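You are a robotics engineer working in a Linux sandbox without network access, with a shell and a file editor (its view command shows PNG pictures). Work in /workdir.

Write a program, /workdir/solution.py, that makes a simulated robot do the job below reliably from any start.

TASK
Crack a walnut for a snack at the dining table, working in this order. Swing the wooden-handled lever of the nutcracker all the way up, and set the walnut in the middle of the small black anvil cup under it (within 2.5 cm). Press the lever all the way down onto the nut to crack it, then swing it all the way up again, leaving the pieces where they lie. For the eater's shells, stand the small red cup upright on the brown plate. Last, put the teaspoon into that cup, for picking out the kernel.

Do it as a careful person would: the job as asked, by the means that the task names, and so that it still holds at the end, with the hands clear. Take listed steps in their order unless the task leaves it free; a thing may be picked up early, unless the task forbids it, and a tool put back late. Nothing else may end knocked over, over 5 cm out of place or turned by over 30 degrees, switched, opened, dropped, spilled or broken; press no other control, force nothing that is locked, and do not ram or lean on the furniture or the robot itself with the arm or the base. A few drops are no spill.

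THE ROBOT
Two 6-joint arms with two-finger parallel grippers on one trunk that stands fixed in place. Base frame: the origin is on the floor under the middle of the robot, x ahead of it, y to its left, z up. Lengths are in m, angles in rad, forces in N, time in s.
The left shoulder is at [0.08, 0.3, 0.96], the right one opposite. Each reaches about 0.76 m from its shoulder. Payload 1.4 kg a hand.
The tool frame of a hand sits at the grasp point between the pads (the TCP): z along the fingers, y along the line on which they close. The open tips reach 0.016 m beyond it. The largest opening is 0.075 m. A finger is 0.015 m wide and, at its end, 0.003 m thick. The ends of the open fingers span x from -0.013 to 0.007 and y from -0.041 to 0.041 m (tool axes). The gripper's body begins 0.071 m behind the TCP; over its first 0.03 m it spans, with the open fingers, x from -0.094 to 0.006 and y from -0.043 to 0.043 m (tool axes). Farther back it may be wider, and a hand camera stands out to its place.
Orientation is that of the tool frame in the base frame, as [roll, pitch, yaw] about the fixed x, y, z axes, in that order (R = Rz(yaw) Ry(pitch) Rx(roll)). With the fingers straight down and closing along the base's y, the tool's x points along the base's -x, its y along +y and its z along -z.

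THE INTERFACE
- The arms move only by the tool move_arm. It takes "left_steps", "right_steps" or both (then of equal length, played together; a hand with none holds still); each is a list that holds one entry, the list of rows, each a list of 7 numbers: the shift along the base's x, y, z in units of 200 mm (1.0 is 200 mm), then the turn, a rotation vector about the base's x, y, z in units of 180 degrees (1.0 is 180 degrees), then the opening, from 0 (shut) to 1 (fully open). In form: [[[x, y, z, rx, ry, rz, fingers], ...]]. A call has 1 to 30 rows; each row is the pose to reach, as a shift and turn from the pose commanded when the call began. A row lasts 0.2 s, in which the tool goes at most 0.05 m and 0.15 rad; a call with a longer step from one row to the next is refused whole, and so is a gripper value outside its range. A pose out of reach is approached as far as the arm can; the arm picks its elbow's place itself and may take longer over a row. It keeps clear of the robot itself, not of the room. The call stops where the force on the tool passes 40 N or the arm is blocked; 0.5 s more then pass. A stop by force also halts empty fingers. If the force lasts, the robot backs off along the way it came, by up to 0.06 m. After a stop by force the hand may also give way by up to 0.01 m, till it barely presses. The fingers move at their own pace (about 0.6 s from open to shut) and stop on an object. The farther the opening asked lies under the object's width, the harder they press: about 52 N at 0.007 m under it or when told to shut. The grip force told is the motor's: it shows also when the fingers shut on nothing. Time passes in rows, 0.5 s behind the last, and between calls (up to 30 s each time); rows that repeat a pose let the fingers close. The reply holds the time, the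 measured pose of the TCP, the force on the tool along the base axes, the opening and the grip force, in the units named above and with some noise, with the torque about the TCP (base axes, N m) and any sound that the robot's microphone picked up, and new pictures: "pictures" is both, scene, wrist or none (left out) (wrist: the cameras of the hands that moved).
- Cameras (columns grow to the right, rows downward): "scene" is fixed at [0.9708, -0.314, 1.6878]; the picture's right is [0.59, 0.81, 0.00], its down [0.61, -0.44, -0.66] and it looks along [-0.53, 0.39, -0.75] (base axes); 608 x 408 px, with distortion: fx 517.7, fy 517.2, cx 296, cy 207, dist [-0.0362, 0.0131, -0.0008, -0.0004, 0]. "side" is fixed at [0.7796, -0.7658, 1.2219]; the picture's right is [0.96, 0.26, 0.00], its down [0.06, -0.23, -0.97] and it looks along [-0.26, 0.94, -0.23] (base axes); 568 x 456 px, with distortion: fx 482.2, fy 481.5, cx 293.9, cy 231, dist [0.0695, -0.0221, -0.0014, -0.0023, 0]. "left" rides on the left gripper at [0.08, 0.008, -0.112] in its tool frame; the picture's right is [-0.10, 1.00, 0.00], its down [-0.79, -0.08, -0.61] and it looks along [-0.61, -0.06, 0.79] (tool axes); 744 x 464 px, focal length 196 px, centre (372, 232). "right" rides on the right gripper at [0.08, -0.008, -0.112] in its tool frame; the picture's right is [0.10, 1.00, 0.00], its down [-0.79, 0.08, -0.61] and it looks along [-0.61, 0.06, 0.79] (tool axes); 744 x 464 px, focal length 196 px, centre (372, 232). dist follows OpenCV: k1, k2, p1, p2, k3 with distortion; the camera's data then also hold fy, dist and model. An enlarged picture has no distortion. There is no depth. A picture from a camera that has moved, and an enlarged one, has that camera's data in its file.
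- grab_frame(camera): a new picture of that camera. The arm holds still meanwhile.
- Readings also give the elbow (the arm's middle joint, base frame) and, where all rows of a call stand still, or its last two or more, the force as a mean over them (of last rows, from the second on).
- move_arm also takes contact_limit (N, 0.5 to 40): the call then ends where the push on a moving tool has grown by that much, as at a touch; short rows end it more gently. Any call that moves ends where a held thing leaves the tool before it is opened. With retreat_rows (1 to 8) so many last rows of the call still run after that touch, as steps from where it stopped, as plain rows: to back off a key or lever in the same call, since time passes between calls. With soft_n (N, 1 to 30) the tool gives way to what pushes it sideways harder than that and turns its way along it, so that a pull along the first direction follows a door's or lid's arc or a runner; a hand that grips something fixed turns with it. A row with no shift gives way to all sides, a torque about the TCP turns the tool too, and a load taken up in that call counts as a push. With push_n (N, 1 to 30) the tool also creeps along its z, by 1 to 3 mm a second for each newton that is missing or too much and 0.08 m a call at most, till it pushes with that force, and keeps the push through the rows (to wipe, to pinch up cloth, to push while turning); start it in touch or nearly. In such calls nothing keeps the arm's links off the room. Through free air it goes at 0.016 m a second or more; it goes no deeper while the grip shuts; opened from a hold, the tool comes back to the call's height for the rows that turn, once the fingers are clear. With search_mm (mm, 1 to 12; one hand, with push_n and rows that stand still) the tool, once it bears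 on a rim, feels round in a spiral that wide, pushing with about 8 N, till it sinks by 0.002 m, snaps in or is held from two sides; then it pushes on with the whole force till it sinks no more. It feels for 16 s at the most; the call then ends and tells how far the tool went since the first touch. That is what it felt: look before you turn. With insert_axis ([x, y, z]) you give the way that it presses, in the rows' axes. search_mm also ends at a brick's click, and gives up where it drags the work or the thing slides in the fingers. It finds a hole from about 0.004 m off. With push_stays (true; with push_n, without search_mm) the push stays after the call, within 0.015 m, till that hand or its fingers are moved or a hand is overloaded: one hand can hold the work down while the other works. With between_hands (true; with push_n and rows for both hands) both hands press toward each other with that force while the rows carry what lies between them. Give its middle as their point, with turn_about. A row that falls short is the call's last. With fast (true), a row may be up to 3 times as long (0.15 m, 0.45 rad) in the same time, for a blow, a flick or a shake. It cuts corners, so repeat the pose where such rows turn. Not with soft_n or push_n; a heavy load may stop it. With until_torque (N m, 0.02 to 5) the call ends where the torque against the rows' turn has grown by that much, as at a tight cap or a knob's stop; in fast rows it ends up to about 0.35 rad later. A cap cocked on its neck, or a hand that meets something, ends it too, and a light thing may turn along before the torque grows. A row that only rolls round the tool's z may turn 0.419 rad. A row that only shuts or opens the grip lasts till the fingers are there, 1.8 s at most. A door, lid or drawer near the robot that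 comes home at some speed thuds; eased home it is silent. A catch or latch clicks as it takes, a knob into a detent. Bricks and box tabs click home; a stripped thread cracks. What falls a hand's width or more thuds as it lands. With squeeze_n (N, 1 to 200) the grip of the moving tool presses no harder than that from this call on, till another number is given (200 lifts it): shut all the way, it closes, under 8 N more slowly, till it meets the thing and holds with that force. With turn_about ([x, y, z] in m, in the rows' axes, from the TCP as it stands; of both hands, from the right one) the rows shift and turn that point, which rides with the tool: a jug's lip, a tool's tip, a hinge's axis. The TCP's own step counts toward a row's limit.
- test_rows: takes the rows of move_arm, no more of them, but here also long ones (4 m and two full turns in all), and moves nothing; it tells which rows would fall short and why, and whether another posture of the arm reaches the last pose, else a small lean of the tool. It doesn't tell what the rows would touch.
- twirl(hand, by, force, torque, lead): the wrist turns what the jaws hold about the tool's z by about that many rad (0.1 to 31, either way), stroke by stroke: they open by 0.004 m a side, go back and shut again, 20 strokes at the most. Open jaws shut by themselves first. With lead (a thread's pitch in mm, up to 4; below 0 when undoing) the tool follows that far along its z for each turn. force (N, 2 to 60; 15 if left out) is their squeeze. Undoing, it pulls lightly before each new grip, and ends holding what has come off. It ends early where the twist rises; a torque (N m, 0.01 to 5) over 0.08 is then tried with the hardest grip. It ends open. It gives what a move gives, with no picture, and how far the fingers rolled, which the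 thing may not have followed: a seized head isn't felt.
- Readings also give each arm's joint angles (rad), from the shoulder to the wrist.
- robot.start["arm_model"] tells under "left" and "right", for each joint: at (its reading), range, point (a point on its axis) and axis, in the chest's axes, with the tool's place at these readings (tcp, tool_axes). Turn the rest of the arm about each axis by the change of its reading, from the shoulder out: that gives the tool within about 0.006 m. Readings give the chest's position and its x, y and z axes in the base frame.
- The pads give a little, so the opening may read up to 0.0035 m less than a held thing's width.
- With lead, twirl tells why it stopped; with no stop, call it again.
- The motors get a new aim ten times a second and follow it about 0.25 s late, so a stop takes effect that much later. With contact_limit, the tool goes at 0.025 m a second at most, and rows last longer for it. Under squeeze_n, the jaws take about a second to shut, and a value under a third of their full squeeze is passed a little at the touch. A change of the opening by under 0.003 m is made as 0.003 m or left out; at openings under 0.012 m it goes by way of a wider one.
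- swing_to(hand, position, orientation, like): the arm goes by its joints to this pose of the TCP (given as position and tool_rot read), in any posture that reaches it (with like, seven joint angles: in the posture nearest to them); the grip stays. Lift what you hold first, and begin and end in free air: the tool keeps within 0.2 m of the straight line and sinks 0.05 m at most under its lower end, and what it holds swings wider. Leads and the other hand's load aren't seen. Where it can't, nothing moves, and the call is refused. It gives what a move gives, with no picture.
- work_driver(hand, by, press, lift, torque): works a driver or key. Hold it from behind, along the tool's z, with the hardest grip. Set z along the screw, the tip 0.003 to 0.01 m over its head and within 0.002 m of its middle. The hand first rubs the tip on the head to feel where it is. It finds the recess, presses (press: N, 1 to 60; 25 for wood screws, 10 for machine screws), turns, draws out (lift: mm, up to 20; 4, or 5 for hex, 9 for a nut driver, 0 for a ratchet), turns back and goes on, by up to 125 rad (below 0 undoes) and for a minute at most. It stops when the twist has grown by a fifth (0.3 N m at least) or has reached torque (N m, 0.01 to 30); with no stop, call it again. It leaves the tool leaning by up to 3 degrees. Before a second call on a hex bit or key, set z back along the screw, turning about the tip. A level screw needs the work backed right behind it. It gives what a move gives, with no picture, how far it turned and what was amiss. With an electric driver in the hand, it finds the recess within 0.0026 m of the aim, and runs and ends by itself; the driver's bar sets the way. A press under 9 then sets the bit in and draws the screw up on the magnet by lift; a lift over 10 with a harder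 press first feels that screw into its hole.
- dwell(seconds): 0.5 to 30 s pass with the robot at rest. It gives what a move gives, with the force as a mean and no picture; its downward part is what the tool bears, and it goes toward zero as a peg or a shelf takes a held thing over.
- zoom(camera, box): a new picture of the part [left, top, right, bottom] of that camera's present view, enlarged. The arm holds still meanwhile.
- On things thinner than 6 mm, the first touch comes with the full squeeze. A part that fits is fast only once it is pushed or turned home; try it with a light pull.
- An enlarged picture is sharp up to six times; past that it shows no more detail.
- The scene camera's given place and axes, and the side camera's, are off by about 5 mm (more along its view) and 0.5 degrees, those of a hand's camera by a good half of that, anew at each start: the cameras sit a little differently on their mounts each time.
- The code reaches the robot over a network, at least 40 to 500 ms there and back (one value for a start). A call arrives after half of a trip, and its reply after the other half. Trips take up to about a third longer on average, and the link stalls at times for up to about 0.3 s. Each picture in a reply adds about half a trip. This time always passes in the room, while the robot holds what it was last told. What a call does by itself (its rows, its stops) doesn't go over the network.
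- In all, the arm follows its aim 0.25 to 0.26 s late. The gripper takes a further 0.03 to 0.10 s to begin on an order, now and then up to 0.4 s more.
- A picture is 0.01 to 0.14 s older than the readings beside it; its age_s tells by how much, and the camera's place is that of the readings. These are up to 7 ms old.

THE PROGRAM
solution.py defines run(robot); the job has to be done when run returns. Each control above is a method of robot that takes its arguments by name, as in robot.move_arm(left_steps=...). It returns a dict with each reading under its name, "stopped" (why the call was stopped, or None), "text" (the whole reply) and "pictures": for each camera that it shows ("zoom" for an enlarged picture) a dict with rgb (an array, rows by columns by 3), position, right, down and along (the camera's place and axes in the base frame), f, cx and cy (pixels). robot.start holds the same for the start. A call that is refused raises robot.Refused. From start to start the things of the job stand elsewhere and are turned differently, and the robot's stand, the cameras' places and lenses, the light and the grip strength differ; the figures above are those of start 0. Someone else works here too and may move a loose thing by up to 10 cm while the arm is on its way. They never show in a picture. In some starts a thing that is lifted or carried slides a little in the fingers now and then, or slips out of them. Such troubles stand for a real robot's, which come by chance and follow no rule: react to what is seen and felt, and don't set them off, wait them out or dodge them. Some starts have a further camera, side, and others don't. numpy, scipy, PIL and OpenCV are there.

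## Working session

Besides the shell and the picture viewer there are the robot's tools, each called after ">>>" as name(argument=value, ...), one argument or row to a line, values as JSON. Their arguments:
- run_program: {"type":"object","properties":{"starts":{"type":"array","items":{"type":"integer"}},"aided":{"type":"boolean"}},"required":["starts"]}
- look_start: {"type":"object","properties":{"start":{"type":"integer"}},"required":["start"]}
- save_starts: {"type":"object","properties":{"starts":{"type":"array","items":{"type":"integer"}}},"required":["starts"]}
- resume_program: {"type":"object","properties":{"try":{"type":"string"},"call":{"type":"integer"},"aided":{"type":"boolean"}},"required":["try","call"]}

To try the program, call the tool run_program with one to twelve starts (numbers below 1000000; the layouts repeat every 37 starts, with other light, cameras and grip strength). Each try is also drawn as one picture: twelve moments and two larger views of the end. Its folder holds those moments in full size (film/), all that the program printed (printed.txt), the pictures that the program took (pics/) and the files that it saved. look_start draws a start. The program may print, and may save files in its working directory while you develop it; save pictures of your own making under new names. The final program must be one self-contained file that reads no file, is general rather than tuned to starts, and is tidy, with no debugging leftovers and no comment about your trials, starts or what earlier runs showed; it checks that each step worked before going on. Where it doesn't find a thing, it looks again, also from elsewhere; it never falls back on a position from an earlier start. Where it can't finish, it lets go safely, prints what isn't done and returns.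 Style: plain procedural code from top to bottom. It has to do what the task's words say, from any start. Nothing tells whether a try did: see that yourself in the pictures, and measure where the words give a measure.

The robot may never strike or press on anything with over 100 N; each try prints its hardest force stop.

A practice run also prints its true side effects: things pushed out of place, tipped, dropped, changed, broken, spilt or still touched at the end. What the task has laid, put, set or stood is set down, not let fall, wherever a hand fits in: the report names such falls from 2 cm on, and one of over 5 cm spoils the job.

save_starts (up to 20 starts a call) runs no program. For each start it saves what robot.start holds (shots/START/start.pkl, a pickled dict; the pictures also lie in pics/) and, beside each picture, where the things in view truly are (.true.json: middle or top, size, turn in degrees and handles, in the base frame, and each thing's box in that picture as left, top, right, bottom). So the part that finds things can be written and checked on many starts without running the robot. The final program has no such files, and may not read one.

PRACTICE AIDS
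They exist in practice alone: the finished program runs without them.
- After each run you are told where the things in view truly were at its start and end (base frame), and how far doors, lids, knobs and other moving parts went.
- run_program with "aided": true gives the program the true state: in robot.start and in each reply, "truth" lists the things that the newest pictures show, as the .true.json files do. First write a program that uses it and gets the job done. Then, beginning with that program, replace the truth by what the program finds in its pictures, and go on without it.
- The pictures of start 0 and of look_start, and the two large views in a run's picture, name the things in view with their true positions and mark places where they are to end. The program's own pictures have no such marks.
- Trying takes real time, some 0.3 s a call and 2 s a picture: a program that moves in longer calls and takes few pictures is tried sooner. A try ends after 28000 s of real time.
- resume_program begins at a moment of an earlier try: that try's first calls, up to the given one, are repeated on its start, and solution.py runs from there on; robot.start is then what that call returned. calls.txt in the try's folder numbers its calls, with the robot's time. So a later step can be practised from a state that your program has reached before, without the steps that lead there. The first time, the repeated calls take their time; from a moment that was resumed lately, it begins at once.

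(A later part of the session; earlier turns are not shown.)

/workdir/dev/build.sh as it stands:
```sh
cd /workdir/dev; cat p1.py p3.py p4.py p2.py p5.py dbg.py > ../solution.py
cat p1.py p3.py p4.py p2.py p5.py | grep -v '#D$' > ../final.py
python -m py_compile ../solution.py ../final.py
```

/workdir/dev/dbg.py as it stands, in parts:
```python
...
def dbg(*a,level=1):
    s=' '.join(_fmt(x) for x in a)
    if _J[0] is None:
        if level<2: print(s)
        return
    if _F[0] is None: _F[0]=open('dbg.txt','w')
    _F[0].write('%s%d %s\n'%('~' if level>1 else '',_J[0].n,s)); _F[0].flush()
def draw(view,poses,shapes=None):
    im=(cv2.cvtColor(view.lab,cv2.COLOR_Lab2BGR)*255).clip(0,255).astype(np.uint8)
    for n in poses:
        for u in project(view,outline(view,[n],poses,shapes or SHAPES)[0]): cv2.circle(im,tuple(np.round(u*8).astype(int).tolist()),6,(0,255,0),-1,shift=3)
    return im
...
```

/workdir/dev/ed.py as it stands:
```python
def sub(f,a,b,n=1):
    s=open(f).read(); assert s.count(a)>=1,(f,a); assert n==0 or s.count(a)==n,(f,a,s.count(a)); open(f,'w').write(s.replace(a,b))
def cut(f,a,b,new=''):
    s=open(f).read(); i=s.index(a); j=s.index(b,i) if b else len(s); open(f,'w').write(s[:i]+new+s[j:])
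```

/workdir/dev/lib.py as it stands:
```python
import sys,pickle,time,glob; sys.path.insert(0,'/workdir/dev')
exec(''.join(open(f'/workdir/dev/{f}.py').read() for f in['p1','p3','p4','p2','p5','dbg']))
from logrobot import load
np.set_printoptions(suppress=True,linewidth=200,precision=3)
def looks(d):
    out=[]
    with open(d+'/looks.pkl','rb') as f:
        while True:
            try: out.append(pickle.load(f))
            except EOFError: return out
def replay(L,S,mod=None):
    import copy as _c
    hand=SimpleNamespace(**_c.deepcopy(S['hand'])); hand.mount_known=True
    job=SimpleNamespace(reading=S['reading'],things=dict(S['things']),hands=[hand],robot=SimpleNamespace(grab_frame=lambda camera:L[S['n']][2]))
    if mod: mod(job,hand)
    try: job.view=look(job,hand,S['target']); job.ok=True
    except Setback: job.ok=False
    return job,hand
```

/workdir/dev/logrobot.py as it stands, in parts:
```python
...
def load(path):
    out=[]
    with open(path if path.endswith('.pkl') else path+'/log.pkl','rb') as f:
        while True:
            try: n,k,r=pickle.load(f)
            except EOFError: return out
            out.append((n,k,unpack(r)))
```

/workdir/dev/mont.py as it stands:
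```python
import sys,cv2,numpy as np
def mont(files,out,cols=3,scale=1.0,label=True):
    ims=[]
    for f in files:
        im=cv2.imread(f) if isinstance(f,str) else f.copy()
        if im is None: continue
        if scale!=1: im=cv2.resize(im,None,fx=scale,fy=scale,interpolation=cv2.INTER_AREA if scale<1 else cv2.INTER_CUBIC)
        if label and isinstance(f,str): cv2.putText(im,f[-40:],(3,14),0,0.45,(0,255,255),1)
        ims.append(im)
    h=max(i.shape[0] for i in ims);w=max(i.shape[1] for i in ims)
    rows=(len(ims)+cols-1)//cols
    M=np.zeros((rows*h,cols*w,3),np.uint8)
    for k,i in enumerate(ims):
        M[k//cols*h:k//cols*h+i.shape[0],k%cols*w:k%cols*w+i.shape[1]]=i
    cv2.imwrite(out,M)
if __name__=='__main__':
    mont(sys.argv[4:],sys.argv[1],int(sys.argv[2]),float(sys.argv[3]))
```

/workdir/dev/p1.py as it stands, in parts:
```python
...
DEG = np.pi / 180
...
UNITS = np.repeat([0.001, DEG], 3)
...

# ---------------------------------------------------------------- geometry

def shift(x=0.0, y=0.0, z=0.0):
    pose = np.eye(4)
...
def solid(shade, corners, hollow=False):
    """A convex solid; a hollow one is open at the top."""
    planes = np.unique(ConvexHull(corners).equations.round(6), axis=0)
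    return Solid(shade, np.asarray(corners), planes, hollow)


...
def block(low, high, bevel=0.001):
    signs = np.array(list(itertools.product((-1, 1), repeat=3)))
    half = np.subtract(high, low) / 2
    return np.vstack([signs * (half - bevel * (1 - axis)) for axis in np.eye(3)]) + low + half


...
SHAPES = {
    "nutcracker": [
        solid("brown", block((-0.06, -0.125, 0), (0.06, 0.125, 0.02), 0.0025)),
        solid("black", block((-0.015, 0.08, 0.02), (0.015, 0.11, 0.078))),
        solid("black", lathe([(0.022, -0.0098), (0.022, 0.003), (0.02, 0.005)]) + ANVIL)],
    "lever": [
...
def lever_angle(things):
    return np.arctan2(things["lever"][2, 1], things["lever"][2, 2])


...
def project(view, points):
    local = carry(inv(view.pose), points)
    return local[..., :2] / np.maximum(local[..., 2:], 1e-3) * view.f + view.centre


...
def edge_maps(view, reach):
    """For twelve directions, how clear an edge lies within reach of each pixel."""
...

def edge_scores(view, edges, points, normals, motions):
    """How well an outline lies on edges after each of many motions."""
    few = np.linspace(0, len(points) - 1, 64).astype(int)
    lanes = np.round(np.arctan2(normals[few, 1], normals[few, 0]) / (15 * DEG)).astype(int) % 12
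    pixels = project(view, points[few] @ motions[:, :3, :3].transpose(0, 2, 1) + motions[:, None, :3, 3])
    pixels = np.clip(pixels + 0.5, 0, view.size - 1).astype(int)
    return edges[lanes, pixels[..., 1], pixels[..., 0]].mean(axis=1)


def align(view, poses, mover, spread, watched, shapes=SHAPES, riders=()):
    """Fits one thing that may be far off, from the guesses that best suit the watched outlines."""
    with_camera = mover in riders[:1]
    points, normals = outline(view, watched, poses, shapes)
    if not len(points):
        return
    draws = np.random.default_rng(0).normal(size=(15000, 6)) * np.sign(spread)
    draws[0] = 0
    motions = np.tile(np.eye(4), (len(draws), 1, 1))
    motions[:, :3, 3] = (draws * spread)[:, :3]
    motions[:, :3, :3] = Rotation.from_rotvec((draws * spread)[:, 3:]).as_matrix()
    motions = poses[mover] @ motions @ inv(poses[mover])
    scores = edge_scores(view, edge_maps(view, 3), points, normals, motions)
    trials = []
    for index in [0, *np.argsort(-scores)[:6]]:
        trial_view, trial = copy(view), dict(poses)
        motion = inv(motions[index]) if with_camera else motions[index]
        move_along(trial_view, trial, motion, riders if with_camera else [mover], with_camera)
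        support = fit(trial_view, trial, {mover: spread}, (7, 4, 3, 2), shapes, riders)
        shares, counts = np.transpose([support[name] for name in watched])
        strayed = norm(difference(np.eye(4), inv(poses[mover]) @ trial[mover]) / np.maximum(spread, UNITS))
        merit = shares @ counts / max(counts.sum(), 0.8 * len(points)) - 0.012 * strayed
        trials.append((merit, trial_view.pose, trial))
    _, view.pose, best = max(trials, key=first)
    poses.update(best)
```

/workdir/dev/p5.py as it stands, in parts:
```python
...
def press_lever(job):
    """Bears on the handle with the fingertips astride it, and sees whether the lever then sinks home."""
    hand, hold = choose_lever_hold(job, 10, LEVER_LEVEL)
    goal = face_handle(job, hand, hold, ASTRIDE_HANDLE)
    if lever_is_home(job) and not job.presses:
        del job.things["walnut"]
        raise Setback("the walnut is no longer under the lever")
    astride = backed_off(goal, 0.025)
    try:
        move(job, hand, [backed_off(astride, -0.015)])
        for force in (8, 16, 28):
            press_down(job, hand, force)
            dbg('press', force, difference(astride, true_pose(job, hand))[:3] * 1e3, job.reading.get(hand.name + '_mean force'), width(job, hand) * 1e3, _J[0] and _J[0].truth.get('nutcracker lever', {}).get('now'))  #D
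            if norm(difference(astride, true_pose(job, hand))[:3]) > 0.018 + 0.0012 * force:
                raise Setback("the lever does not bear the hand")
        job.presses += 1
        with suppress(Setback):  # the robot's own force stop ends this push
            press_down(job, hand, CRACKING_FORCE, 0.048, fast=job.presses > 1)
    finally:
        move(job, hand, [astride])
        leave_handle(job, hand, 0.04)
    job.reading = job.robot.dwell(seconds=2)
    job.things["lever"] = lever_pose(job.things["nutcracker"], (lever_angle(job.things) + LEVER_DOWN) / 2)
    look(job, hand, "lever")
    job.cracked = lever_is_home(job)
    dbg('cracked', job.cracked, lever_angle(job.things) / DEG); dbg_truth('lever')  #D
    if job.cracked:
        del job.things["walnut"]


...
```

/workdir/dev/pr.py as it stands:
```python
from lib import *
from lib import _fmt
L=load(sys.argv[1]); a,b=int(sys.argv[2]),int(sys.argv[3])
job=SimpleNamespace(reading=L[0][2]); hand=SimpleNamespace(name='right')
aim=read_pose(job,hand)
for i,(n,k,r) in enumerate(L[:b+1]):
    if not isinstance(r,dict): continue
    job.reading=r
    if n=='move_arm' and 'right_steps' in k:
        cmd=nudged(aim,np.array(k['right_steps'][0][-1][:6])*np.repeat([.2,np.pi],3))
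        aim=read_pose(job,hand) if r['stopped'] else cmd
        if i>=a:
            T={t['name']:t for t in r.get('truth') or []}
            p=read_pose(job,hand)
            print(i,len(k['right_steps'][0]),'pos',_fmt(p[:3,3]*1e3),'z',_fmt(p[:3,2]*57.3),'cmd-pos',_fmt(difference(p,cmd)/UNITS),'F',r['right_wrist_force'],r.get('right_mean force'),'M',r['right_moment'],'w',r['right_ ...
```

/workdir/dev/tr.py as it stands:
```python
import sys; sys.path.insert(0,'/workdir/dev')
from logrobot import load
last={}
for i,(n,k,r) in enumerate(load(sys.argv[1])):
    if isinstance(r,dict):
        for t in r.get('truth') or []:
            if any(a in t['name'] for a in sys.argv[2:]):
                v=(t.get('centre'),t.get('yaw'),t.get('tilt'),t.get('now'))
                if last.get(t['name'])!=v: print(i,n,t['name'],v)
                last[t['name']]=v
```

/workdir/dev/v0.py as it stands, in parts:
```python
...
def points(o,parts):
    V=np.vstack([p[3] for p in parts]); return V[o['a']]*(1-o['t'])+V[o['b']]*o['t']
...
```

```bash
cd /workdir; export OMP_NUM_THREADS=1 OPENBLAS_NUM_THREADS=1; for s in 42 44 53 55 58 60; do echo "== $s"; grep -v '^~' runs/028_start$s/dbg.txt | grep -B3 -E '^[0-9]+ SETBACK (stopped|the right)'  | cut -c1-100 | sed 's/stopped in //;s/the force on the tool passed its limit//;s/(the readings.*//' | head -12; done; grep -E 'sight.*NO' runs/028_start53/dbg.txt | head -8 | cut -c1-120;  grep -E 'sight left' runs/028_start53/dbg.txt | head -3 | cut -c1-120; echo; grep -v '^~' runs/028_start59/dbg.txt | grep -B7 -A12 'SETBACK the spoon slipped' | grep -v 'sight scene .[nlp]' | cut -c1-140; python dev/tr.py runs/028_start61 'lever nutcracker'; grep ===== runs/028_start61/dbg.txt | tr '\n' ' '
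```

```text
== 42
97 press 28 [-7.5 -3.6 -21.4] (0.86,-0.34,24.9) 16.6 7.2
98 STOP row 5 (right hand):  at 44 N 
100 STOP row 1 (right hand): the held thing left the tool; the commanded pose is now the 
101 SETBACK row 1 (right hand): the held thing left the tool; the commanded pose is now t
== 44
99 press 28 [-4.6 0.3 -26.9] (0.36,-0.87,25.6) 16.3 6.8
100 STOP row 5 (left hand):  at 44 N 
102 STOP row 1 (left hand): the held thing left the tool; the commanded pose is now the m
103 SETBACK row 1 (left hand): the held thing left the tool; the commanded pose is now th
== 53
579 press 28 [-5.5 0.3 -24.1] (1.16,0.5,24.6) 16.4 7
580 STOP row 5 (right hand):  at 41 N 
582 STOP row 2 (right hand): the held thing left the tool; the commanded pose is now the 
583 SETBACK row 2 (right hand): the held thing left the tool; the commanded pose is now t
--
657 fingers 0 21.2 7.2
659 STOP row 8 (right hand): the held thing left the tool; the commanded pose is now the 
661 fingers 0.044 44 0.2
662 SETBACK row 8 (right hand): the held thing left the tool; the commanded pose is now t
== 55
21   TOUCH [-0.9 6.8 -14.8] (-11.9,-5,7.1)
22   settled [-0.8 7.6 -16.3] (0.8,1.3,-0.3)
23 fingers 0.044 44 0
24 SETBACK the right hand met something on its way
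--
118 press 28 [-5.6 -4.5 -24.2] (0.59,0.39,24.1) 16.7 6.7
119 STOP row 6 (right hand):  at 45 N 
121 STOP row 1 (right hand): the held thing left the tool; the commanded pose is now the 
122 SETBACK row 1 (right hand): the held thing left the tool; the commanded pose is now t
== 58
120   settled [-0.3 -0.7 -2.2] (-6.1,-0.5,0.5)
122 STOP row 1 (right hand): the held thing left the tool; the commanded pose is now the 
125 fingers 0.044 44.4 0.1
126 SETBACK row 1 (right hand): the held thing left the tool; the commanded pose is now t
== 60
112 press 28 [-6.6 -3.4 -22.9] (0.55,0.27,23.9) 16.2 7
113 STOP row 6 (right hand):  at 44 N 
115 STOP row 1 (right hand): the held thing left the tool; the commanded pose is now the 
116 SETBACK row 1 (right hand): the held thing left the tool; the commanded pose is now t
9 sight scene (cup,0.95,182,182,25.9,26,16.5) [470.3 296.3 760.0] -5.57e-12 NO
10 sight scene (cup,0.954,182,182,25.9,25.6,16.4) [470.4 296.4 760.0] -2.77e-13 NO
19 sight scene (cup,0.936,182,182,25.9,25.2,16.5) [470.4 296.3 760.0] -9.95e-13 NO
51 sight scene (cup,0.955,182,182,26,25.8,16.5) [470.4 296.3 760.0] 6.82e-14 NO
53 sight scene (cup,0.944,182,182,25.5,25.4,16.4) [470.4 296.3 760.0] -5.1e-12 NO
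54 sight scene (cup,0.945,182,182,26.1,26.3,16.2) [470.3 296.4 760.0] -1.13e-12 NO
63 sight scene (cup,0.955,182,182,25.9,25,16.5) [470.4 296.3 760.0] -8.36e-12 NO
64 sight scene (cup,0.937,182,182,26,26.4,16.4) [470.4 296.4 760.0] 2.25e-13 NO
24 sight left (cup,0.678,180,180,14,34.7,28.2) [467.9 298.6 760.0] 2.61e-12 
67 sight left (cup,0.797,180,180,13.4,33.5,26.7) [467.3 297.3 760.0] 7.06e-12 
102 sight left (cup,0.788,180,180,13.5,33.8,26.7) [466.7 297.2 760.0] 8.96e-12 

176    TRUE spoon [456.0 130.0 762.0] 149 2
176    EST spoon [447.0 134.9 760.0] 148
180   settled [0.2 0.3 1.2] (1.7,-0.7,0.8)
182 fingers 0 5.3 30.8
182   took [-1.8 3.1 -4.0 0.9 0.4 -0.2]
182    TRUE spoon [458.0 133.0 762.0] 149 2
183 STOP stopped in row 5 (left hand): the held thing left the tool; the commanded pose is now the measured one
184 SETBACK the spoon slipped out
184 travel left [200.0 400.0 970.0] way () 7.24
189 sight scene (cup,0.843,179,179,34.1,37,56.2) [599.3 189.0 766.0] -5.3e-12 
191 sight scene (spoon,0.971,158,162,52.2,60,7.84) [450.7 134.9 760.0] 147 
191    TRUE lever -75
191    TRUE nutcracker [561.0 -68.0 799.0] 5 0
191    TRUE plate [600.0 190.0 772.0] 90 0
191    TRUE cup [603.0 190.0 788.0] -53 0
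191    TRUE walnut [-20299.0 42145.0 -99985.0] 81 18
191    TRUE spoon [463.0 130.0 762.0] 148 2
0 start lever nutcracker ([0.6, -0.065, 0.799], 0.0, 0, None)
23 move_arm lever nutcracker ([0.601, -0.065, 0.799], 0.0, 0, None)
24 move_arm lever nutcracker ([0.606, -0.066, 0.799], 3.0, 0, None)
25 move_arm lever nutcracker ([0.607, -0.066, 0.799], 3.0, 0, None)
74 move_arm lever nutcracker ([0.606, -0.067, 0.799], 3.0, 0, None)
116 move_arm lever nutcracker ([0.607, -0.067, 0.799], 3.0, 0, None)
117 move_arm lever nutcracker ([0.615, -0.068, 0.799], 7.0, 0, None)
118 move_arm lever nutcracker ([0.62, -0.069, 0.8], 8.0, 1, None)
119 move_arm lever nutcracker ([0.619, -0.069, 0.799], 8.0, 0, None)
13 ===== raise the lever 34 ===== place the walnut 64 ===== crack the walnut 83 ===== crack the walnut 106 ===== raise the lever 126 ===== place the cup 157 ===== place the spoon 
```

```bash
cd /workdir && export OMP_NUM_THREADS=1 OPENBLAS_NUM_THREADS=1; awk '{n=$1; sub("~","",n)} n+0>=15 && n+0<=21 || n+0>=33 && n+0<=42' runs/028_start55/dbg.txt | grep -E 'look|settle |fingers|EST' | cut -c1-130; echo; awk '{n=$1; sub("~","",n)} n+0>=112 && n+0<=124' runs/028_start58/dbg.txt | grep -E 'look|settle |fingers|EST|STOP' | cut -c1-130; cd dev; python pr.py ../runs/028_start58 120 122 | cut -c1-220; python pr.py ../runs/028_start55 19 21 | cut -c1-220; cat > st.py <<'E'
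import re,glob,numpy as np,collections,sys
S=collections.defaultdict(list)
for d in sum((glob.glob('/workdir/runs/%s_*'%a) for a in sys.argv[1:]),[]):
    pend=[]
    for l in open(d+'/dbg.txt'):
        m=re.match(r'(\d+) sight (\w+) \((\w+),(.*?)\) \[(.*)\] (\S+)',l)
        if m: pend.append((m[3],np.array(m[4].split(','),float),np.array(m[5].split(),float),m[2],float(m[6])))
        m=re.match(r'\d+ +TRUE (\w+) \[(.*)\] (\S+)',l)
        if m:
            p=np.array(m[2].split(),float)
            for q in pend:
                if q[0]==m[1]:
                    e=np.linalg.norm((q[2]-p)[:2]); ok=e<18 and (q[0] not in('spoon','nutcracker') or np.cos(np.radians(q[4]-float(m[3])))>.95)
                    if ok or e>35: S[q[0],q[3]=='scene',ok].append([q[1][0]*min(1,q[1][1]/.75/q[1][2]),*q[1][3:]])
            pend=[q for q in pend if q[0]!=m[1]]
np.set_printoptions(suppress=True,precision=2,linewidth=200)
for k in sorted(S):
    a=np.array(S[k]); print(k,len(a),'share',np.percentile(a[:,0],[0,5,50,95,100]),*(['hue',np.percentile(a[:,2],[0,50,100]),'chroma',np.percentile(a[:,3],[0,50,100])] if k[0] in('cup','walnut') else []))
E
python st.py 015 023 027 028
```

```text
16 look right [-1.1 -19.9 16.4] [-1.1 5.3 2.8] nut:(0.891,161) lev:(0.603,175)
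18 look right [-7.8 -9.5 12.0] [-2.4 4.8 1.7] nut:(0.935,165) lev:(0.445,190)
18    EST lever 9.51
~19   settle [0.2 -2.3 -5.4] [0.1 0.5 0.1] (-4.7,-0.8,2.3)
~20   settle [0.7 0.8 1.3] [-0.4 -0.3 -0.0] (-4.1,-0.3,1.9)
~21   settle [-0.9 6.8 -14.8] [-0.6 0.5 -0.2] (-11.9,-5,7.1)
33 look right [-2.6 -9.5 13.2] [-2.5 5.0 2.3] nut:(0.856,146) lev:(0.539,173)
35 look right [4.0 -10.1 -0.5] [-2.7 3.2 2.4] nut:(0.902,131) lev:(0.814,159)
35    EST lever 9.75
~36   settle [2.7 3.3 6.3] [0.3 -0.4 0.2] (-1.4,-1.2,-1.2)
~37   settle [0.3 0.9 2.7] [0.1 -0.3 0.0] (-1.1,-0.8,-0.7)
~38   settle [0.3 -0.1 2.1] [0.1 -0.5 -0.0] (-0.6,-0.6,-1.7)
~39   settle [0.7 -0.1 -4.1] [-0.1 0.2 -0.0] (-7.8,-4,3.7)
~40   settle [0.1 0.5 -2.6] [-0.1 0.2 0.0] (-5.2,-1.8,3.4)
41 fingers 0 20.9 5.9

116 look right [0.0 1.8 8.4] [2.7 2.6 -2.6] nut:(0.939,133) lev:(0.848,169)
118 look right [-1.3 3.1 2.2] [2.1 1.2 -2.8] nut:(0.932,132) lev:(0.851,161)
118    EST lever 4.23
~119   settle [-0.1 -0.1 -3.1] [0.1 0.3 0.3] (-10.8,-0.5,-0.3)
~120   settle [-0.3 -0.7 -2.2] [-0.0 0.2 -0.2] (-6.1,-0.5,0.5)
122 STOP stopped in row 1 (right hand): the held thing left the tool; the commanded pose is now the measured one
120 2 pos [597.9 -218.1 846.1] z [17.6 3.6 -54.4] cmd-pos [-0.5 -0.8 -5.0 0.1 0.4 0.1] F [-6.1, -0.5, 0.5] None M [-0.01, -0.02, -0.07] w 0.0164 4.5 0.805 
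121 3 pos [601.2 -217.6 831.8] z [17.4 3.6 -54.5] cmd-pos [3.3 0.8 -10.8 0.0 -0.1 -0.2] F [-9.6, -0.5, 2.0] None M [0.01, -0.09, -0.06] w 0.0166 5.1 0.805 
122 8 pos [600.9 -216.6 832.3] z [17.3 3.8 -54.5] cmd-pos [-30.2 -9.2 -41.8 -2.9 8.0 -0.1] F [0.9, -0.3, 0.1] None M [0.02, 0.06, -0.02] w 0.0164 5.2 0.805 row 1 (right hand): the held thing left the tool; the commanded 
19 2 pos [596.5 -129.8 808.8] z [38.3 22.3 -36.3] cmd-pos [0.2 -2.3 -5.4 0.1 0.5 0.2] F [-4.7, -0.8, 2.3] None M [-0.01, -0.05, -0.04] w 0.044 10.0 0.775 
20 2 pos [596.0 -132.9 802.1] z [37.7 22.7 -36.7] cmd-pos [1.0 -1.3 -3.6 -0.3 0.2 0.1] F [-4.1, -0.3, 1.9] None M [-0.02, -0.02, -0.04] w 0.044 10.0 0.775 
21 3 pos [617.8 -125.9 797.1] z [38.1 23.0 -36.1] cmd-pos [-0.9 6.8 -14.8 -0.6 0.5 -0.2] F [-11.9, -5.0, 7.1] None M [-0.09, 0.04, 0.04] w 0.044 9.8 0.775 
('cup', False, np.False_) 1 share [0.12 0.12 0.12 0.12 0.12] hue [76.2 76.2 76.2] chroma [42.6 42.6 42.6]
('cup', False, True) 26 share [0.68 0.69 0.8  0.85 0.89] hue [30.5 34.  35. ] chroma [23.3 28.  31.3]
('cup', True, np.False_) 14 share [0.12 0.18 0.25 0.3  0.3 ] hue [41.4  48.35 75.3 ] chroma [19.2 30.7 42.7]
('cup', True, True) 395 share [0.64 0.75 0.91 0.99 1.  ] hue [24.  33.5 66.3] chroma [ 9.53 32.3  56.4 ]
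('nutcracker', True, np.False_) 3 share [0.34 0.35 0.41 0.41 0.41]
('nutcracker', True, np.True_) 325 share [0.54 0.61 0.77 0.9  0.93]
('plate', True, np.False_) 2 share [0.46 0.46 0.47 0.47 0.47]
('plate', True, True) 344 share [0.47 0.52 0.94 1.   1.  ]
('spoon', False, np.False_) 1 share [0.22 0.22 0.22 0.22 0.22]
('spoon', False, np.True_) 2 share [0.9  0.9  0.93 0.96 0.96]
('spoon', True, np.False_) 109 share [0.04 0.25 0.56 0.69 0.7 ]
('spoon', True, np.True_) 294 share [0.68 0.88 0.96 0.99 0.99]
('walnut', True, np.False_) 16 share [0.28 0.32 0.72 0.81 0.85] hue [50.  67.8 68.1] chroma [ 5.36 34.5  35.9 ]
('walnut', True, True) 113 share [0.5  0.62 0.77 0.95 1.  ] hue [61.7 66.5 74.9] chroma [25.7 31.4 46.6]
```

```bash
cd /workdir/dev && export OMP_NUM_THREADS=1 OPENBLAS_NUM_THREADS=1; sed -i 's/^                    if ok or e>35:/                    if e>35 and q[0] in("walnut","plate") and q[1][0]>.4: print(d[-11:],q[0],q[1][0],q[2],p)\n&/' st.py; python st.py 015 023 027 028 | grep start | awk '!s[$1 $2]++'; cat > lk.py <<'E'
from lib import *
import lib
out={}
def d(*a,**k):
    if a[0]=='look': last[0]=a
last=[0]; lib.dbg=d
dirs=sorted(sum((glob.glob('/workdir/runs/%s_*'%a) for a in sys.argv[3].split(',')),[]))
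for D in dirs[int(sys.argv[1])::2]:
    if D.endswith(('027_start44','027_start43')): continue
    L=load(D)
    for S in looks(D):
        if S['target'] not in sys.argv[4].split(','): continue
        t0=time.time(); job,hand=replay(L,S); a=last[0]
        out[D[-11:],S['n']]=(S['target'],a[2],a[3],a[4],time.time()-t0,lever_angle(job.things)/DEG-S['truth']['nutcracker lever']['now'])
pickle.dump(out,open('/tmp/lk_%s_%s.pkl'%(sys.argv[2],sys.argv[1]),'wb'))
E
cat > lkc.py <<'E'
import pickle,sys,numpy as np
np.set_printoptions(suppress=True,precision=2,linewidth=200)
def ld(t): return {**pickle.load(open(f'/tmp/lk_{t}_0.pkl','rb')),**pickle.load(open(f'/tmp/lk_{t}_1.pkl','rb'))}
def m(v): a=np.array(list(v[3].values())); return a[:,0]@a[:,1]/a[:,1].sum()
R=[ld(t) for t in sys.argv[1:]]
for t,A in zip(sys.argv[1:],R): print(t,len(A),'merit',np.percentile([m(v) for v in A.values()],[0,2,10,50]),'target',np.percentile([v[3][v[0]][0] for v in A.values()],[0,2,10,50]),'lever err',np.percentile([abs(v[5]) for v in A.values()],[50,90,98,100]),'t',np.mean([v[4] for v in A.values()]))
if len(R)>1:
    A,B=R[0],R[-1]; d=np.array([m(B[k])-m(A[k]) for k in B]); print('better',(d>.03).sum(),'worse',(d<-.03).sum())
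    for k in B:
        if m(B[k])-m(A[k])<-.03 or m(B[k])<.68: print(k,B[k][0],'%.2f %.2f'%(m(A[k]),m(B[k])),A[k][1],B[k][1])
E
cat > lk.sh <<'E'
export OMP_NUM_THREADS=1 OPENBLAS_NUM_THREADS=1; cd /workdir/dev
python lk.py 0 $1 $2 $3 & python lk.py 1 $1 $2 $3; wait
E
time sh lk.sh a 027,028 lever; python lkc.py a
```

```text
/015_start2 walnut 0.853 [606.5 -26.3 805.5] [-20251.  42146. -99985.]
027_start40 plate 0.473 [661.8 170.1 760. ] [654. 224. 772.]
a 246 merit [0.67 0.72 0.81 0.89] target [0.45 0.58 0.79 0.87] lever err [0.32 3.7  4.37 5.84] t 1.39810308595983
real	3m16.052s
user	5m43.184s
sys	0m6.769s
```

```bash
cd /workdir/dev && export OMP_NUM_THREADS=1 OPENBLAS_NUM_THREADS=1; python - <<'E'
import pickle
A={**pickle.load(open('/tmp/lk_a_0.pkl','rb')),**pickle.load(open('/tmp/lk_a_1.pkl','rb'))}
print([(k,round(v[5],1)) for k,v in A.items() if abs(v[5])>1.4][:14])
from ed import *
cut('p1.py',"    trials = []\n    for index in [0","        trial_view, trial = copy",'''    marks = project(view, points[::10] @ motions[:, :3, :3].transpose(0, 2, 1) + motions[:, None, :3, 3])
    trials = []
    while len(trials) < 9:
        index = scores.argmax() if trials else 0
        scores[abs(np.sum((marks - marks[index]) * normals[::10], axis=2)).mean(axis=1) < 3] -= 1
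''')
E
grep -A2 -B3 cracked ../runs/028_start52/dbg.txt | cut -c1-100; time sh lk.sh b 027,028 lever; python lkc.py a b
```

```text
[(('027_start40', 127), np.float64(-1.5)), (('027_start42', 71), np.float64(1.5)), (('027_start42', 73), np.float64(1.5)), (('027_start46', 130), np.float64(-1.4)), (('028_start42', 70), np.float64(1.5)), (('028_start42', 72), np.float64(1.5)), (('027_start49', 83), np.float64(-1.4)), (('028_start53', 72), np.float64(5.8)), (('028_start53', 74), np.float64(5.8)), (('028_start53', 107), np.float64(4.1)), (('028_start53', 109), np.float64(4.1)), (('028_start53', 142), np.float64(3.7)), (('028_start53', 144), np.float64(3.7)), (('028_start53', 177), np.float64(4.4))]
102 STOP stopped in row 5 (right hand): the force on the tool passed its limit at 42 N (the readings
105 fingers 0.044 44 0.1
108 look right [5.0 8.2 2.3] [-1.2 0.5 -0.1] nut:(0.954,144) lev:(0.877,186)
108 cracked True 9.14
108    TRUE lever 10
108 travel right [200.0 -400.0 970.0] way () 25
a 246 merit [0.67 0.72 0.81 0.89] target [0.45 0.58 0.79 0.87] lever err [0.32 3.7  4.37 5.84] t 1.39810308595983
b 246 merit [0.63 0.67 0.8  0.88] target [0.42 0.49 0.78 0.87] lever err [0.33 3.71 4.36 5.85] t 1.7440479199091594
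better 10 worse 15
('027_start46', 173) lever 0.87 0.78 [ 8.2   4.26 -6.5 ] [-8.27  7.9  12.06]
('027_start48', 64) lever 0.91 0.88 [-14.12 -13.11   6.2 ] [-14.09 -11.41   4.81]
('028_start52', 29) lever 0.88 0.81 [3.36 7.01 5.13] [-2.09  7.93 11.07]
('028_start54', 107) lever 0.89 0.66 [-8.04 -1.45 -3.74] [-22.99  -1.69  12.66]
('027_start41', 18) lever 0.81 0.63 [ -1.12   4.62 -16.  ] [ -8.44   2.57 -21.25]
('027_start41', 100) lever 0.68 0.64 [-15.48   0.29   3.84] [-16.99   2.06   1.75]
('027_start45', 104) lever 0.86 0.75 [ 1.36 11.76 -7.79] [-18.06   3.68  19.42]
('027_start47', 18) lever 0.83 0.80 [ 4.2  -2.1  -0.84] [ 4.14 -2.82  0.95]
('027_start47', 118) lever 0.85 0.73 [ 3.34 -3.7   0.07] [-12.37  -4.55  18.94]
('027_start51', 27) lever 0.82 0.63 [ 7.37 -3.77 -3.45] [-1.09 -3.28 -2.11]
('027_start51', 107) lever 0.84 0.67 [ 5.54 -4.16 -0.6 ] [-9.25 -1.9  20.24]
('028_start53', 32) lever 0.80 0.71 [-4.7  -5.58  8.61] [-11.55  -5.11  20.23]
('028_start55', 18) lever 0.67 0.67 [-7.8  -9.52 11.97] [-7.9  -9.44 12.15]
('028_start55', 153) lever 0.89 0.84 [10.15 -9.58 -2.61] [  6.81 -12.5    5.47]
('028_start57', 127) lever 0.90 0.86 [ 4.16  3.54 -5.7 ] [-3.6   4.05  1.87]
('028_start61', 18) lever 0.82 0.77 [-5.84 11.4  -5.67] [-12.59   9.89  -8.79]
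real	4m0.485s
user	7m7.632s
sys	0m5.593s
```

```bash
cd /workdir/dev && export OMP_NUM_THREADS=1 OPENBLAS_NUM_THREADS=1; python - <<'E'
from ed import *
cut('p1.py',"    draws = np.random","        trial_view, trial = copy",'''    random = np.random.default_rng(0)
    draws = random.normal(size=(15000, 6))
    for reach in (4, 3, 2, 1):
        motions = np.tile(np.eye(4), (len(draws), 1, 1))
        motions[:, :3, 3] = (draws * spread)[:, :3]
        motions[:, :3, :3] = Rotation.from_rotvec((draws * spread)[:, 3:]).as_matrix()
        motions = poses[mover] @ motions @ inv(poses[mover])
        scores = edge_scores(view, edge_maps(view, reach), points, normals, motions)
        ranks = np.argsort(0.008 * norm(draws * np.sign(spread), axis=1) - scores)[:150]
        parent, this, that = random.choice(draws[ranks], (3, 5000))
        draws = parent + random.normal(0, 0.35, (5000, 1)) * (this - that) + random.normal(0, 0.06, parent.shape)
    trials = []
    for guess in [np.eye(4), *motions[ranks[[0, 1, 2, 4, 8, 16, 32]]]]:
''')
sub('p1.py',"inv(motions[index]) if with_camera else motions[index]","inv(guess) if with_camera else guess")
sub('p1.py',"{mover: spread}, (7, 4, 3, 2), shapes","{mover: spread}, (3, 2, 2) if trials else (7, 4, 3, 2), shapes")
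sub('p1.py',"len(points) - 1, 64)","len(points) - 1, 96)")
E
time sh lk.sh c 027,028 lever; python lkc.py a c
```

```text
a 246 merit [0.67 0.72 0.81 0.89] target [0.45 0.58 0.79 0.87] lever err [0.32 3.7  4.37 5.84] t 1.39810308595983
c 246 merit [0.67 0.73 0.81 0.89] target [0.45 0.58 0.8  0.87] lever err [0.32 3.7  4.36 5.91] t 2.437178804622433
better 10 worse 4
('027_start46', 143) lever 0.94 0.88 [ 8.83  6.33 -0.8 ] [10.29  8.92  7.17]
('027_start48', 64) lever 0.91 0.88 [-14.12 -13.11   6.2 ] [-14.17 -11.39   4.74]
('028_start44', 76) lever 0.86 0.81 [-9.48 -5.15  9.34] [-10.45  -2.08   7.98]
('028_start55', 18) lever 0.67 0.67 [-7.8  -9.52 11.97] [-7.89 -9.44 12.19]
('028_start57', 129) lever 0.87 0.80 [-0.15  3.87  1.99] [  7.6    0.85 -10.98]
real	5m36.160s
user	9m45.165s
sys	0m17.991s
```

```bash
cd /workdir/runs && python - <<'E'
import cv2,sys
sys.path.insert(0,'../dev')
from mont import mont
mont([cv2.resize(cv2.imread(f)[:300,200:500],None,fx=1.5,fy=1.5) for f in ['028_start55/fit/016.jpg','028_start55/fit/018.jpg','028_start55/fit/035.jpg']],'/tmp/m.png',3)
E
grep -E 'mount' 028_start55/dbg.txt
```

```text
15 mount right [-2.6 0.9 -1.1] han:(0.844,153)
173 mount left [-2.0 -0.2 -2.3] han:(0.83,154)
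```

View /tmp/m.png

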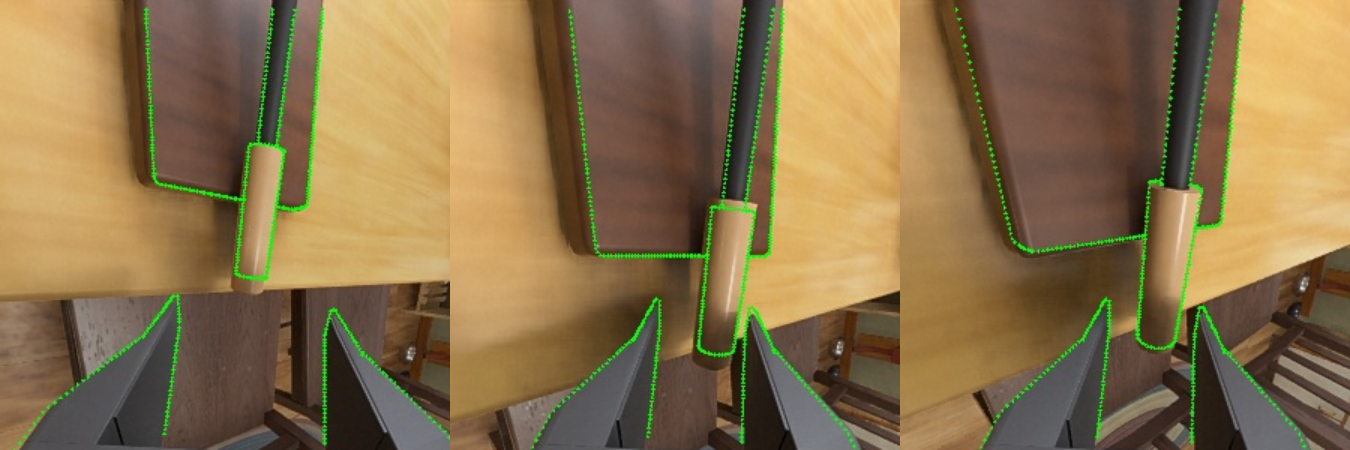

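```bash
cd /workdir/dev && export OMP_NUM_THREADS=1 OPENBLAS_NUM_THREADS=1; cp p1.py p1_c.txt; python - <<'E'
from ed import *
s=open('../final.py').read(); i=s.index('def edge_scores'); j=s.index('\n\n# ------',i)
cut('p1.py','def edge_scores',None,s[i:j])
sub('p1.py','''        solid("black", block((-0.015''','''        solid("lit brown", block((-0.0587, -0.1237, 0.019), (0.0587, 0.1237, 0.02), 0.0003)),
        solid("black", block((-0.015''')
E
cat > lkc.py <<'E'
import pickle,sys,numpy as np
np.set_printoptions(suppress=True,precision=2,linewidth=200)
def ld(t): return {**pickle.load(open(f'/tmp/lk_{t}_0.pkl','rb')),**pickle.load(open(f'/tmp/lk_{t}_1.pkl','rb'))}
def m(v): return v[3][v[0]][0]
R=[ld(t) for t in sys.argv[1:]]
for t,A in zip(sys.argv[1:],R): print(t,len(A),'board',np.percentile([v[3]['nutcracker'][0] for v in A.values() if v[3]['nutcracker'][1]>50],[0,2,10,50]),'target',np.percentile([v[3][v[0]][0] for v in A.values()],[0,2,10,50]),'t',np.mean([v[4] for v in A.values()]))
if len(R)>1:
    A,B=R[0],R[-1]; d=np.array([m(B[k])-m(A[k]) for k in B]); print('better',(d>.05).sum(),'worse',(d<-.05).sum())
    for k in B:
        if np.linalg.norm(A[k][1]-B[k][1])>6 or m(B[k])<.5: print(k,B[k][0],'%.2f %.2f'%(m(A[k]),m(B[k])),A[k][1].round(),B[k][1].round())
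E
time sh lk.sh d 027,028 lever; python lkc.py a d
```

```text
a 246 board [0.72 0.78 0.83 0.92] target [0.45 0.58 0.79 0.87] t 1.39810308595983
d 246 board [0.7  0.75 0.79 0.88] target [0.65 0.72 0.79 0.87] t 1.4095778785100797
better 18 worse 16
('027_start40', 135) lever 0.78 0.90 [  5.  10. -12.] [ 0. 13. -4.]
('027_start46', 62) lever 0.72 0.85 [1. 5. 1.] [ 9.  8. -3.]
('027_start46', 143) lever 0.91 0.83 [ 9.  6. -1.] [10. 10.  6.]
('027_start46', 173) lever 0.85 0.83 [ 8.  4. -7.] [4. 6. 0.]
('027_start46', 175) lever 0.85 0.78 [10.  4. -9.] [4. 7. 3.]
('027_start48', 18) lever 0.89 0.71 [-10.  -7.  10.] [-15.  -5.  19.]
('027_start50', 18) lever 0.91 0.83 [-19.   8.  -1.] [-22.   7.   5.]
('028_start56', 16) lever 0.53 0.88 [-8. -2. -5.] [  5.  -2. -17.]
('028_start56', 18) lever 0.59 0.81 [ -3.  -0. -10.] [  3.  -1. -15.]
('028_start56', 107) lever 0.57 0.72 [-5. -1. -5.] [  3.  -1. -11.]
('028_start56', 109) lever 0.60 0.77 [ -4.   0. -10.] [  3.   1. -10.]
('028_start58', 18) lever 0.87 0.74 [-2.  3.  4.] [-7.  5. 12.]
('028_start60', 31) lever 0.89 0.72 [14.  5. -2.] [10.  7.  7.]
('028_start60', 33) lever 0.80 0.80 [10.  6.  3.] [16.  5. -5.]
('028_start60', 149) lever 0.83 0.76 [15.  5. -5.] [8. 8. 7.]
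('027_start41', 100) lever 0.51 0.84 [-15.   0.   4.] [ -5.   3. -14.]
('027_start41', 102) lever 0.67 0.83 [-13.   4.  -4.] [ -6.   4. -10.]
('027_start45', 104) lever 0.81 0.87 [ 1. 12. -8.] [-2. 17. -5.]
('027_start47', 120) lever 0.84 0.92 [ 7. -6. -5.] [ 4. -4.  1.]
('028_start53', 32) lever 0.73 0.78 [-5. -6.  9.] [ 3. -7. -9.]
('028_start53', 646) lever 0.80 0.89 [-10.  -1.   8.] [-3. -1. -1.]
('028_start55', 16) lever 0.60 0.65 [ -1. -20.  16.] [  5. -10.  12.]
('028_start55', 18) lever 0.45 0.76 [ -8. -10.  12.] [ 3. -9.  2.]
('028_start55', 33) lever 0.54 0.71 [ -3. -10.  13.] [ 4. -5.  7.]
('028_start55', 153) lever 0.90 0.79 [ 10. -10.  -3.] [  7. -12.   7.]
('028_start57', 129) lever 0.83 0.75 [-0.  4.  2.] [  8.   2. -10.]
('028_start59', 16) lever 0.77 0.89 [-15.   4.  -4.] [-21.   5.  -2.]
('028_start59', 111) lever 0.80 0.91 [-20.   1.   8.] [-15.   2.   3.]
real	3m15.342s
user	5m48.196s
sys	0m5.717s
```

```bash
cd /workdir/dev && export OMP_NUM_THREADS=1 OPENBLAS_NUM_THREADS=1; cat > /tmp/a.py <<'E'
import sys; sys.path.insert(0,'/workdir/dev')
from lib import *
from mont import mont
ims=[]
for d,n in (('027_start48',18),('028_start58',18),('028_start60',31),('027_start46',175)):
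    D='/workdir/runs/'+d; L=load(D); S=[s for s in looks(D) if s['n']==n][0]
    job,hand=replay(L,S); print(lever_angle(S['things'])/DEG,lever_angle(job.things)/DEG,S['hand']['error']/UNITS)
    ims.append(cv2.resize(draw(job.view,job.things)[:260,230:450],None,fx=1.6,fy=1.6))
mont(ims,'/tmp/m.png',4)
E
python /tmp/a.py
```

```text
look right [-14.7 -5.0 18.6] [-1.7 -0.6 2.1] nut:(0.935,283) lev:(0.713,172)
9.969009975435819 9.564035099325286 [-11.006  -8.78    9.784  -0.833  -2.516   2.513]
look right [-6.7 4.6 11.5] [2.4 3.6 -2.0] nut:(0.913,280) lev:(0.743,170)
9.849260259851018 9.63553161111691 [-2.141  2.101  3.422  2.745  1.936 -1.911]
look right [10.4 6.9 7.1] [-1.7 3.2 0.7] nut:(0.94,294) lev:(0.721,182) wal:(0.155,58)
10.337354746655643 9.513393729023269 [0. 0. 0. 0. 0. 0.]
look right [4.1 7.2 3.1] [0.3 3.4 0.5] nut:(0.921,290) lev:(0.782,175)
10.213860642867505 9.788596563672916 [ 8.2    4.261 -6.505  1.09   1.399  0.624]
```

View /tmp/m.png

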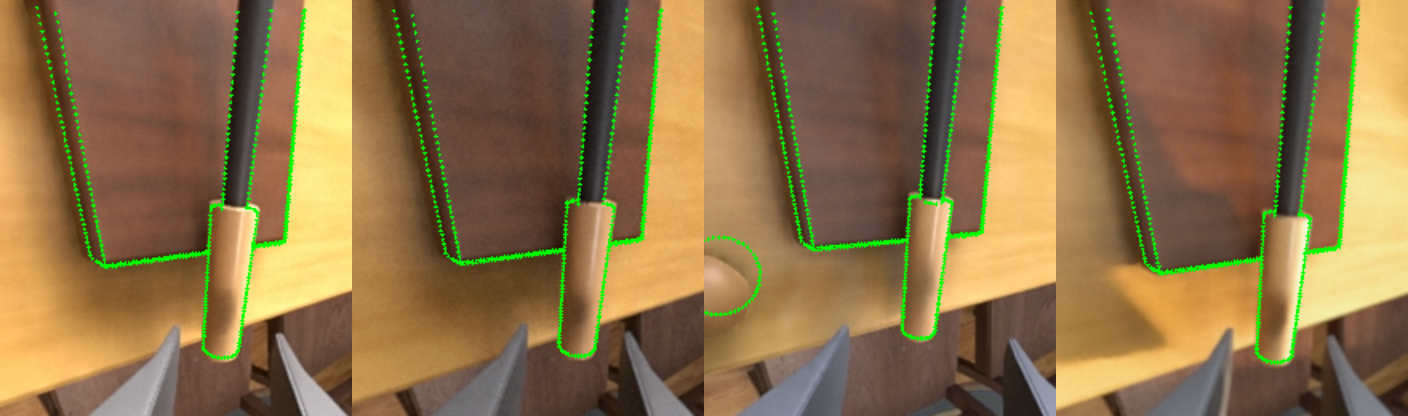

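```bash
cd /workdir/dev && export OMP_NUM_THREADS=1 OPENBLAS_NUM_THREADS=1; cat > /tmp/a.py <<'E'
import sys; sys.path.insert(0,'/workdir/dev')
from lib import *
import lib
last=[0]
def d(*a,**k):
    if a[0]=='look': last[0]=a
lib.dbg=d; res={}
for D in sorted(glob.glob('/workdir/runs/%s_*'%sys.argv[1])):
    if D.endswith(('027_start44','028_start53')): continue
    L=load(D); S=looks(D)[1]
    for x in (.0587,.0575,.0565,.0555):
        SHAPES['nutcracker'][1]=solid("lit brown", block((-x, -0.1237, 0.019), (0.0587, 0.1237, 0.02), 0.0003))
        job,hand=replay(L,S); a=last[0]
        res.setdefault(x,[]).append((a[4]['lever'][0],a[4]['nutcracker'][0],lever_angle(job.things)/DEG,a[2][2]))
for x,v in res.items(): print(x,np.mean(v,0),np.std(v,0),np.min(v,0))
E
python /tmp/a.py 027 & python /tmp/a.py 028 > /tmp/o; wait; cat /tmp/o
```

```text
0.0587 [0.835 0.857 9.82  0.279] [0.055 0.048 0.203 8.942] [  0.713   0.789   9.564 -16.794]
0.0575 [ 0.853  0.849  9.833 -1.954] [0.041 0.046 0.38  5.683] [  0.796   0.795   9.231 -15.255]
0.0565 [ 0.884  0.873  9.915 -1.727] [0.03  0.037 0.137 5.832] [  0.837   0.826   9.639 -14.61 ]
0.0555 [ 0.885  0.847  9.745 -1.278] [0.033 0.034 0.252 6.018] [  0.834   0.808   9.358 -12.977]
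0.0587 [0.816 0.868 9.74  0.779] [0.051 0.046 0.249 8.231] [  0.743   0.765   9.407 -15.364]
0.0575 [ 0.839  0.826  9.728 -2.321] [0.073 0.038 0.421 6.311] [  0.681   0.787   8.662 -16.383]
0.0565 [ 0.852  0.87   9.773 -3.038] [0.071 0.029 0.283 6.119] [  0.719   0.826   9.136 -18.029]
0.0555 [ 0.84   0.846  9.751 -1.221] [0.145 0.038 0.289 6.048] [  0.391   0.787   9.412 -15.756]
```

```bash
cd /workdir/dev && sed -i 's/block((-0.0587, -0.1237, 0.019)/block((-0.0565, -0.1237, 0.019)/' p1.py; cd ../runs; grep -E 'sight.*plate,0.[0-5]' 02[78]*/dbg.txt | awk -F: '!s[$1]++' | cut -c1-130; grep -E 'sight.*(plate|cup)|=====' 027_start40/dbg.txt | cut -c1-100 | sed -n '1,4p;14,30p'; python ../dev/mont.py /tmp/m.png 2 0.8 $(grep -E 'sight.*plate,0.[0-5]' 02[78]*/dbg.txt | awk -F'[: ]' '!s[$1]++{sub("dbg.txt","",$1); printf "%sfit/%03d.jpg ",$1,$2}')
```

```text
027_start40/dbg.txt:7 sight scene (plate,0.539,314,314,34,47.3,19.4) [651.6 239.2 760.0] 4.39e-13 
027_start50/dbg.txt:94 sight scene (plate,0.596,314,314,31.3,50.2,16.5) [637.6 201.2 760.0] 3.13e-12 
028_start55/dbg.txt:7 sight scene (plate,0.508,314,314,45.7,41.5,16.3) [678.9 306.6 760.0] -1.04e-12 
028_start60/dbg.txt:22 sight scene (plate,0.501,314,314,28.6,43.8,13.8) [664.9 213.6 760.0] -8.41e-12 
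7 sight scene (plate,0.539,314,314,34,47.3,19.4) [651.6 239.2 760.0] 4.39e-13 
8 sight scene (plate,0.546,314,314,34.4,47.6,19.6) [651.7 239.1 760.0] 1.84e-12 
9 sight scene (plate,0.473,314,314,41.1,57,28.9) [661.8 170.1 760.0] -3.24e-12 
18 sight scene (plate,0.556,314,314,33.9,47.5,19.4) [651.6 239.3 760.0] 1.32e-13 
131 sight scene (plate,0.559,314,314,33.9,47.7,19.4) [651.7 239.2 760.0] 6.01e-12 
132 sight scene (cup,0.826,178,178,19.9,38.8,42.2) [451.4 259.0 760.0] 3.18e-11 
133 ===== raise the lever
150 sight scene (plate,0.544,314,314,34.1,47.6,19.6) [651.7 239.0 760.0] 7.57e-12 
151 sight scene (cup,0.809,178,178,20.4,38.8,42.4) [451.3 259.0 760.0] 3.85e-11 
152 ===== place the cup
180 sight scene (plate,0.554,314,314,20.7,41.8,20.6) [651.4 239.6 760.0] 1.01e-11 
181 sight scene (cup,0.707,179,179,18.9,38.5,39.3) [657.4 239.6 766.0] 6.77e-12 
182 ===== place the spoon
208 sight scene (plate,0.539,314,314,20.2,40.9,21.8) [652.8 241.7 760.0] 1.12e-11 
209 sight scene (cup,0.695,176,179,16,35.8,35.4) [657.4 239.7 766.0] 4.5e-14 
```

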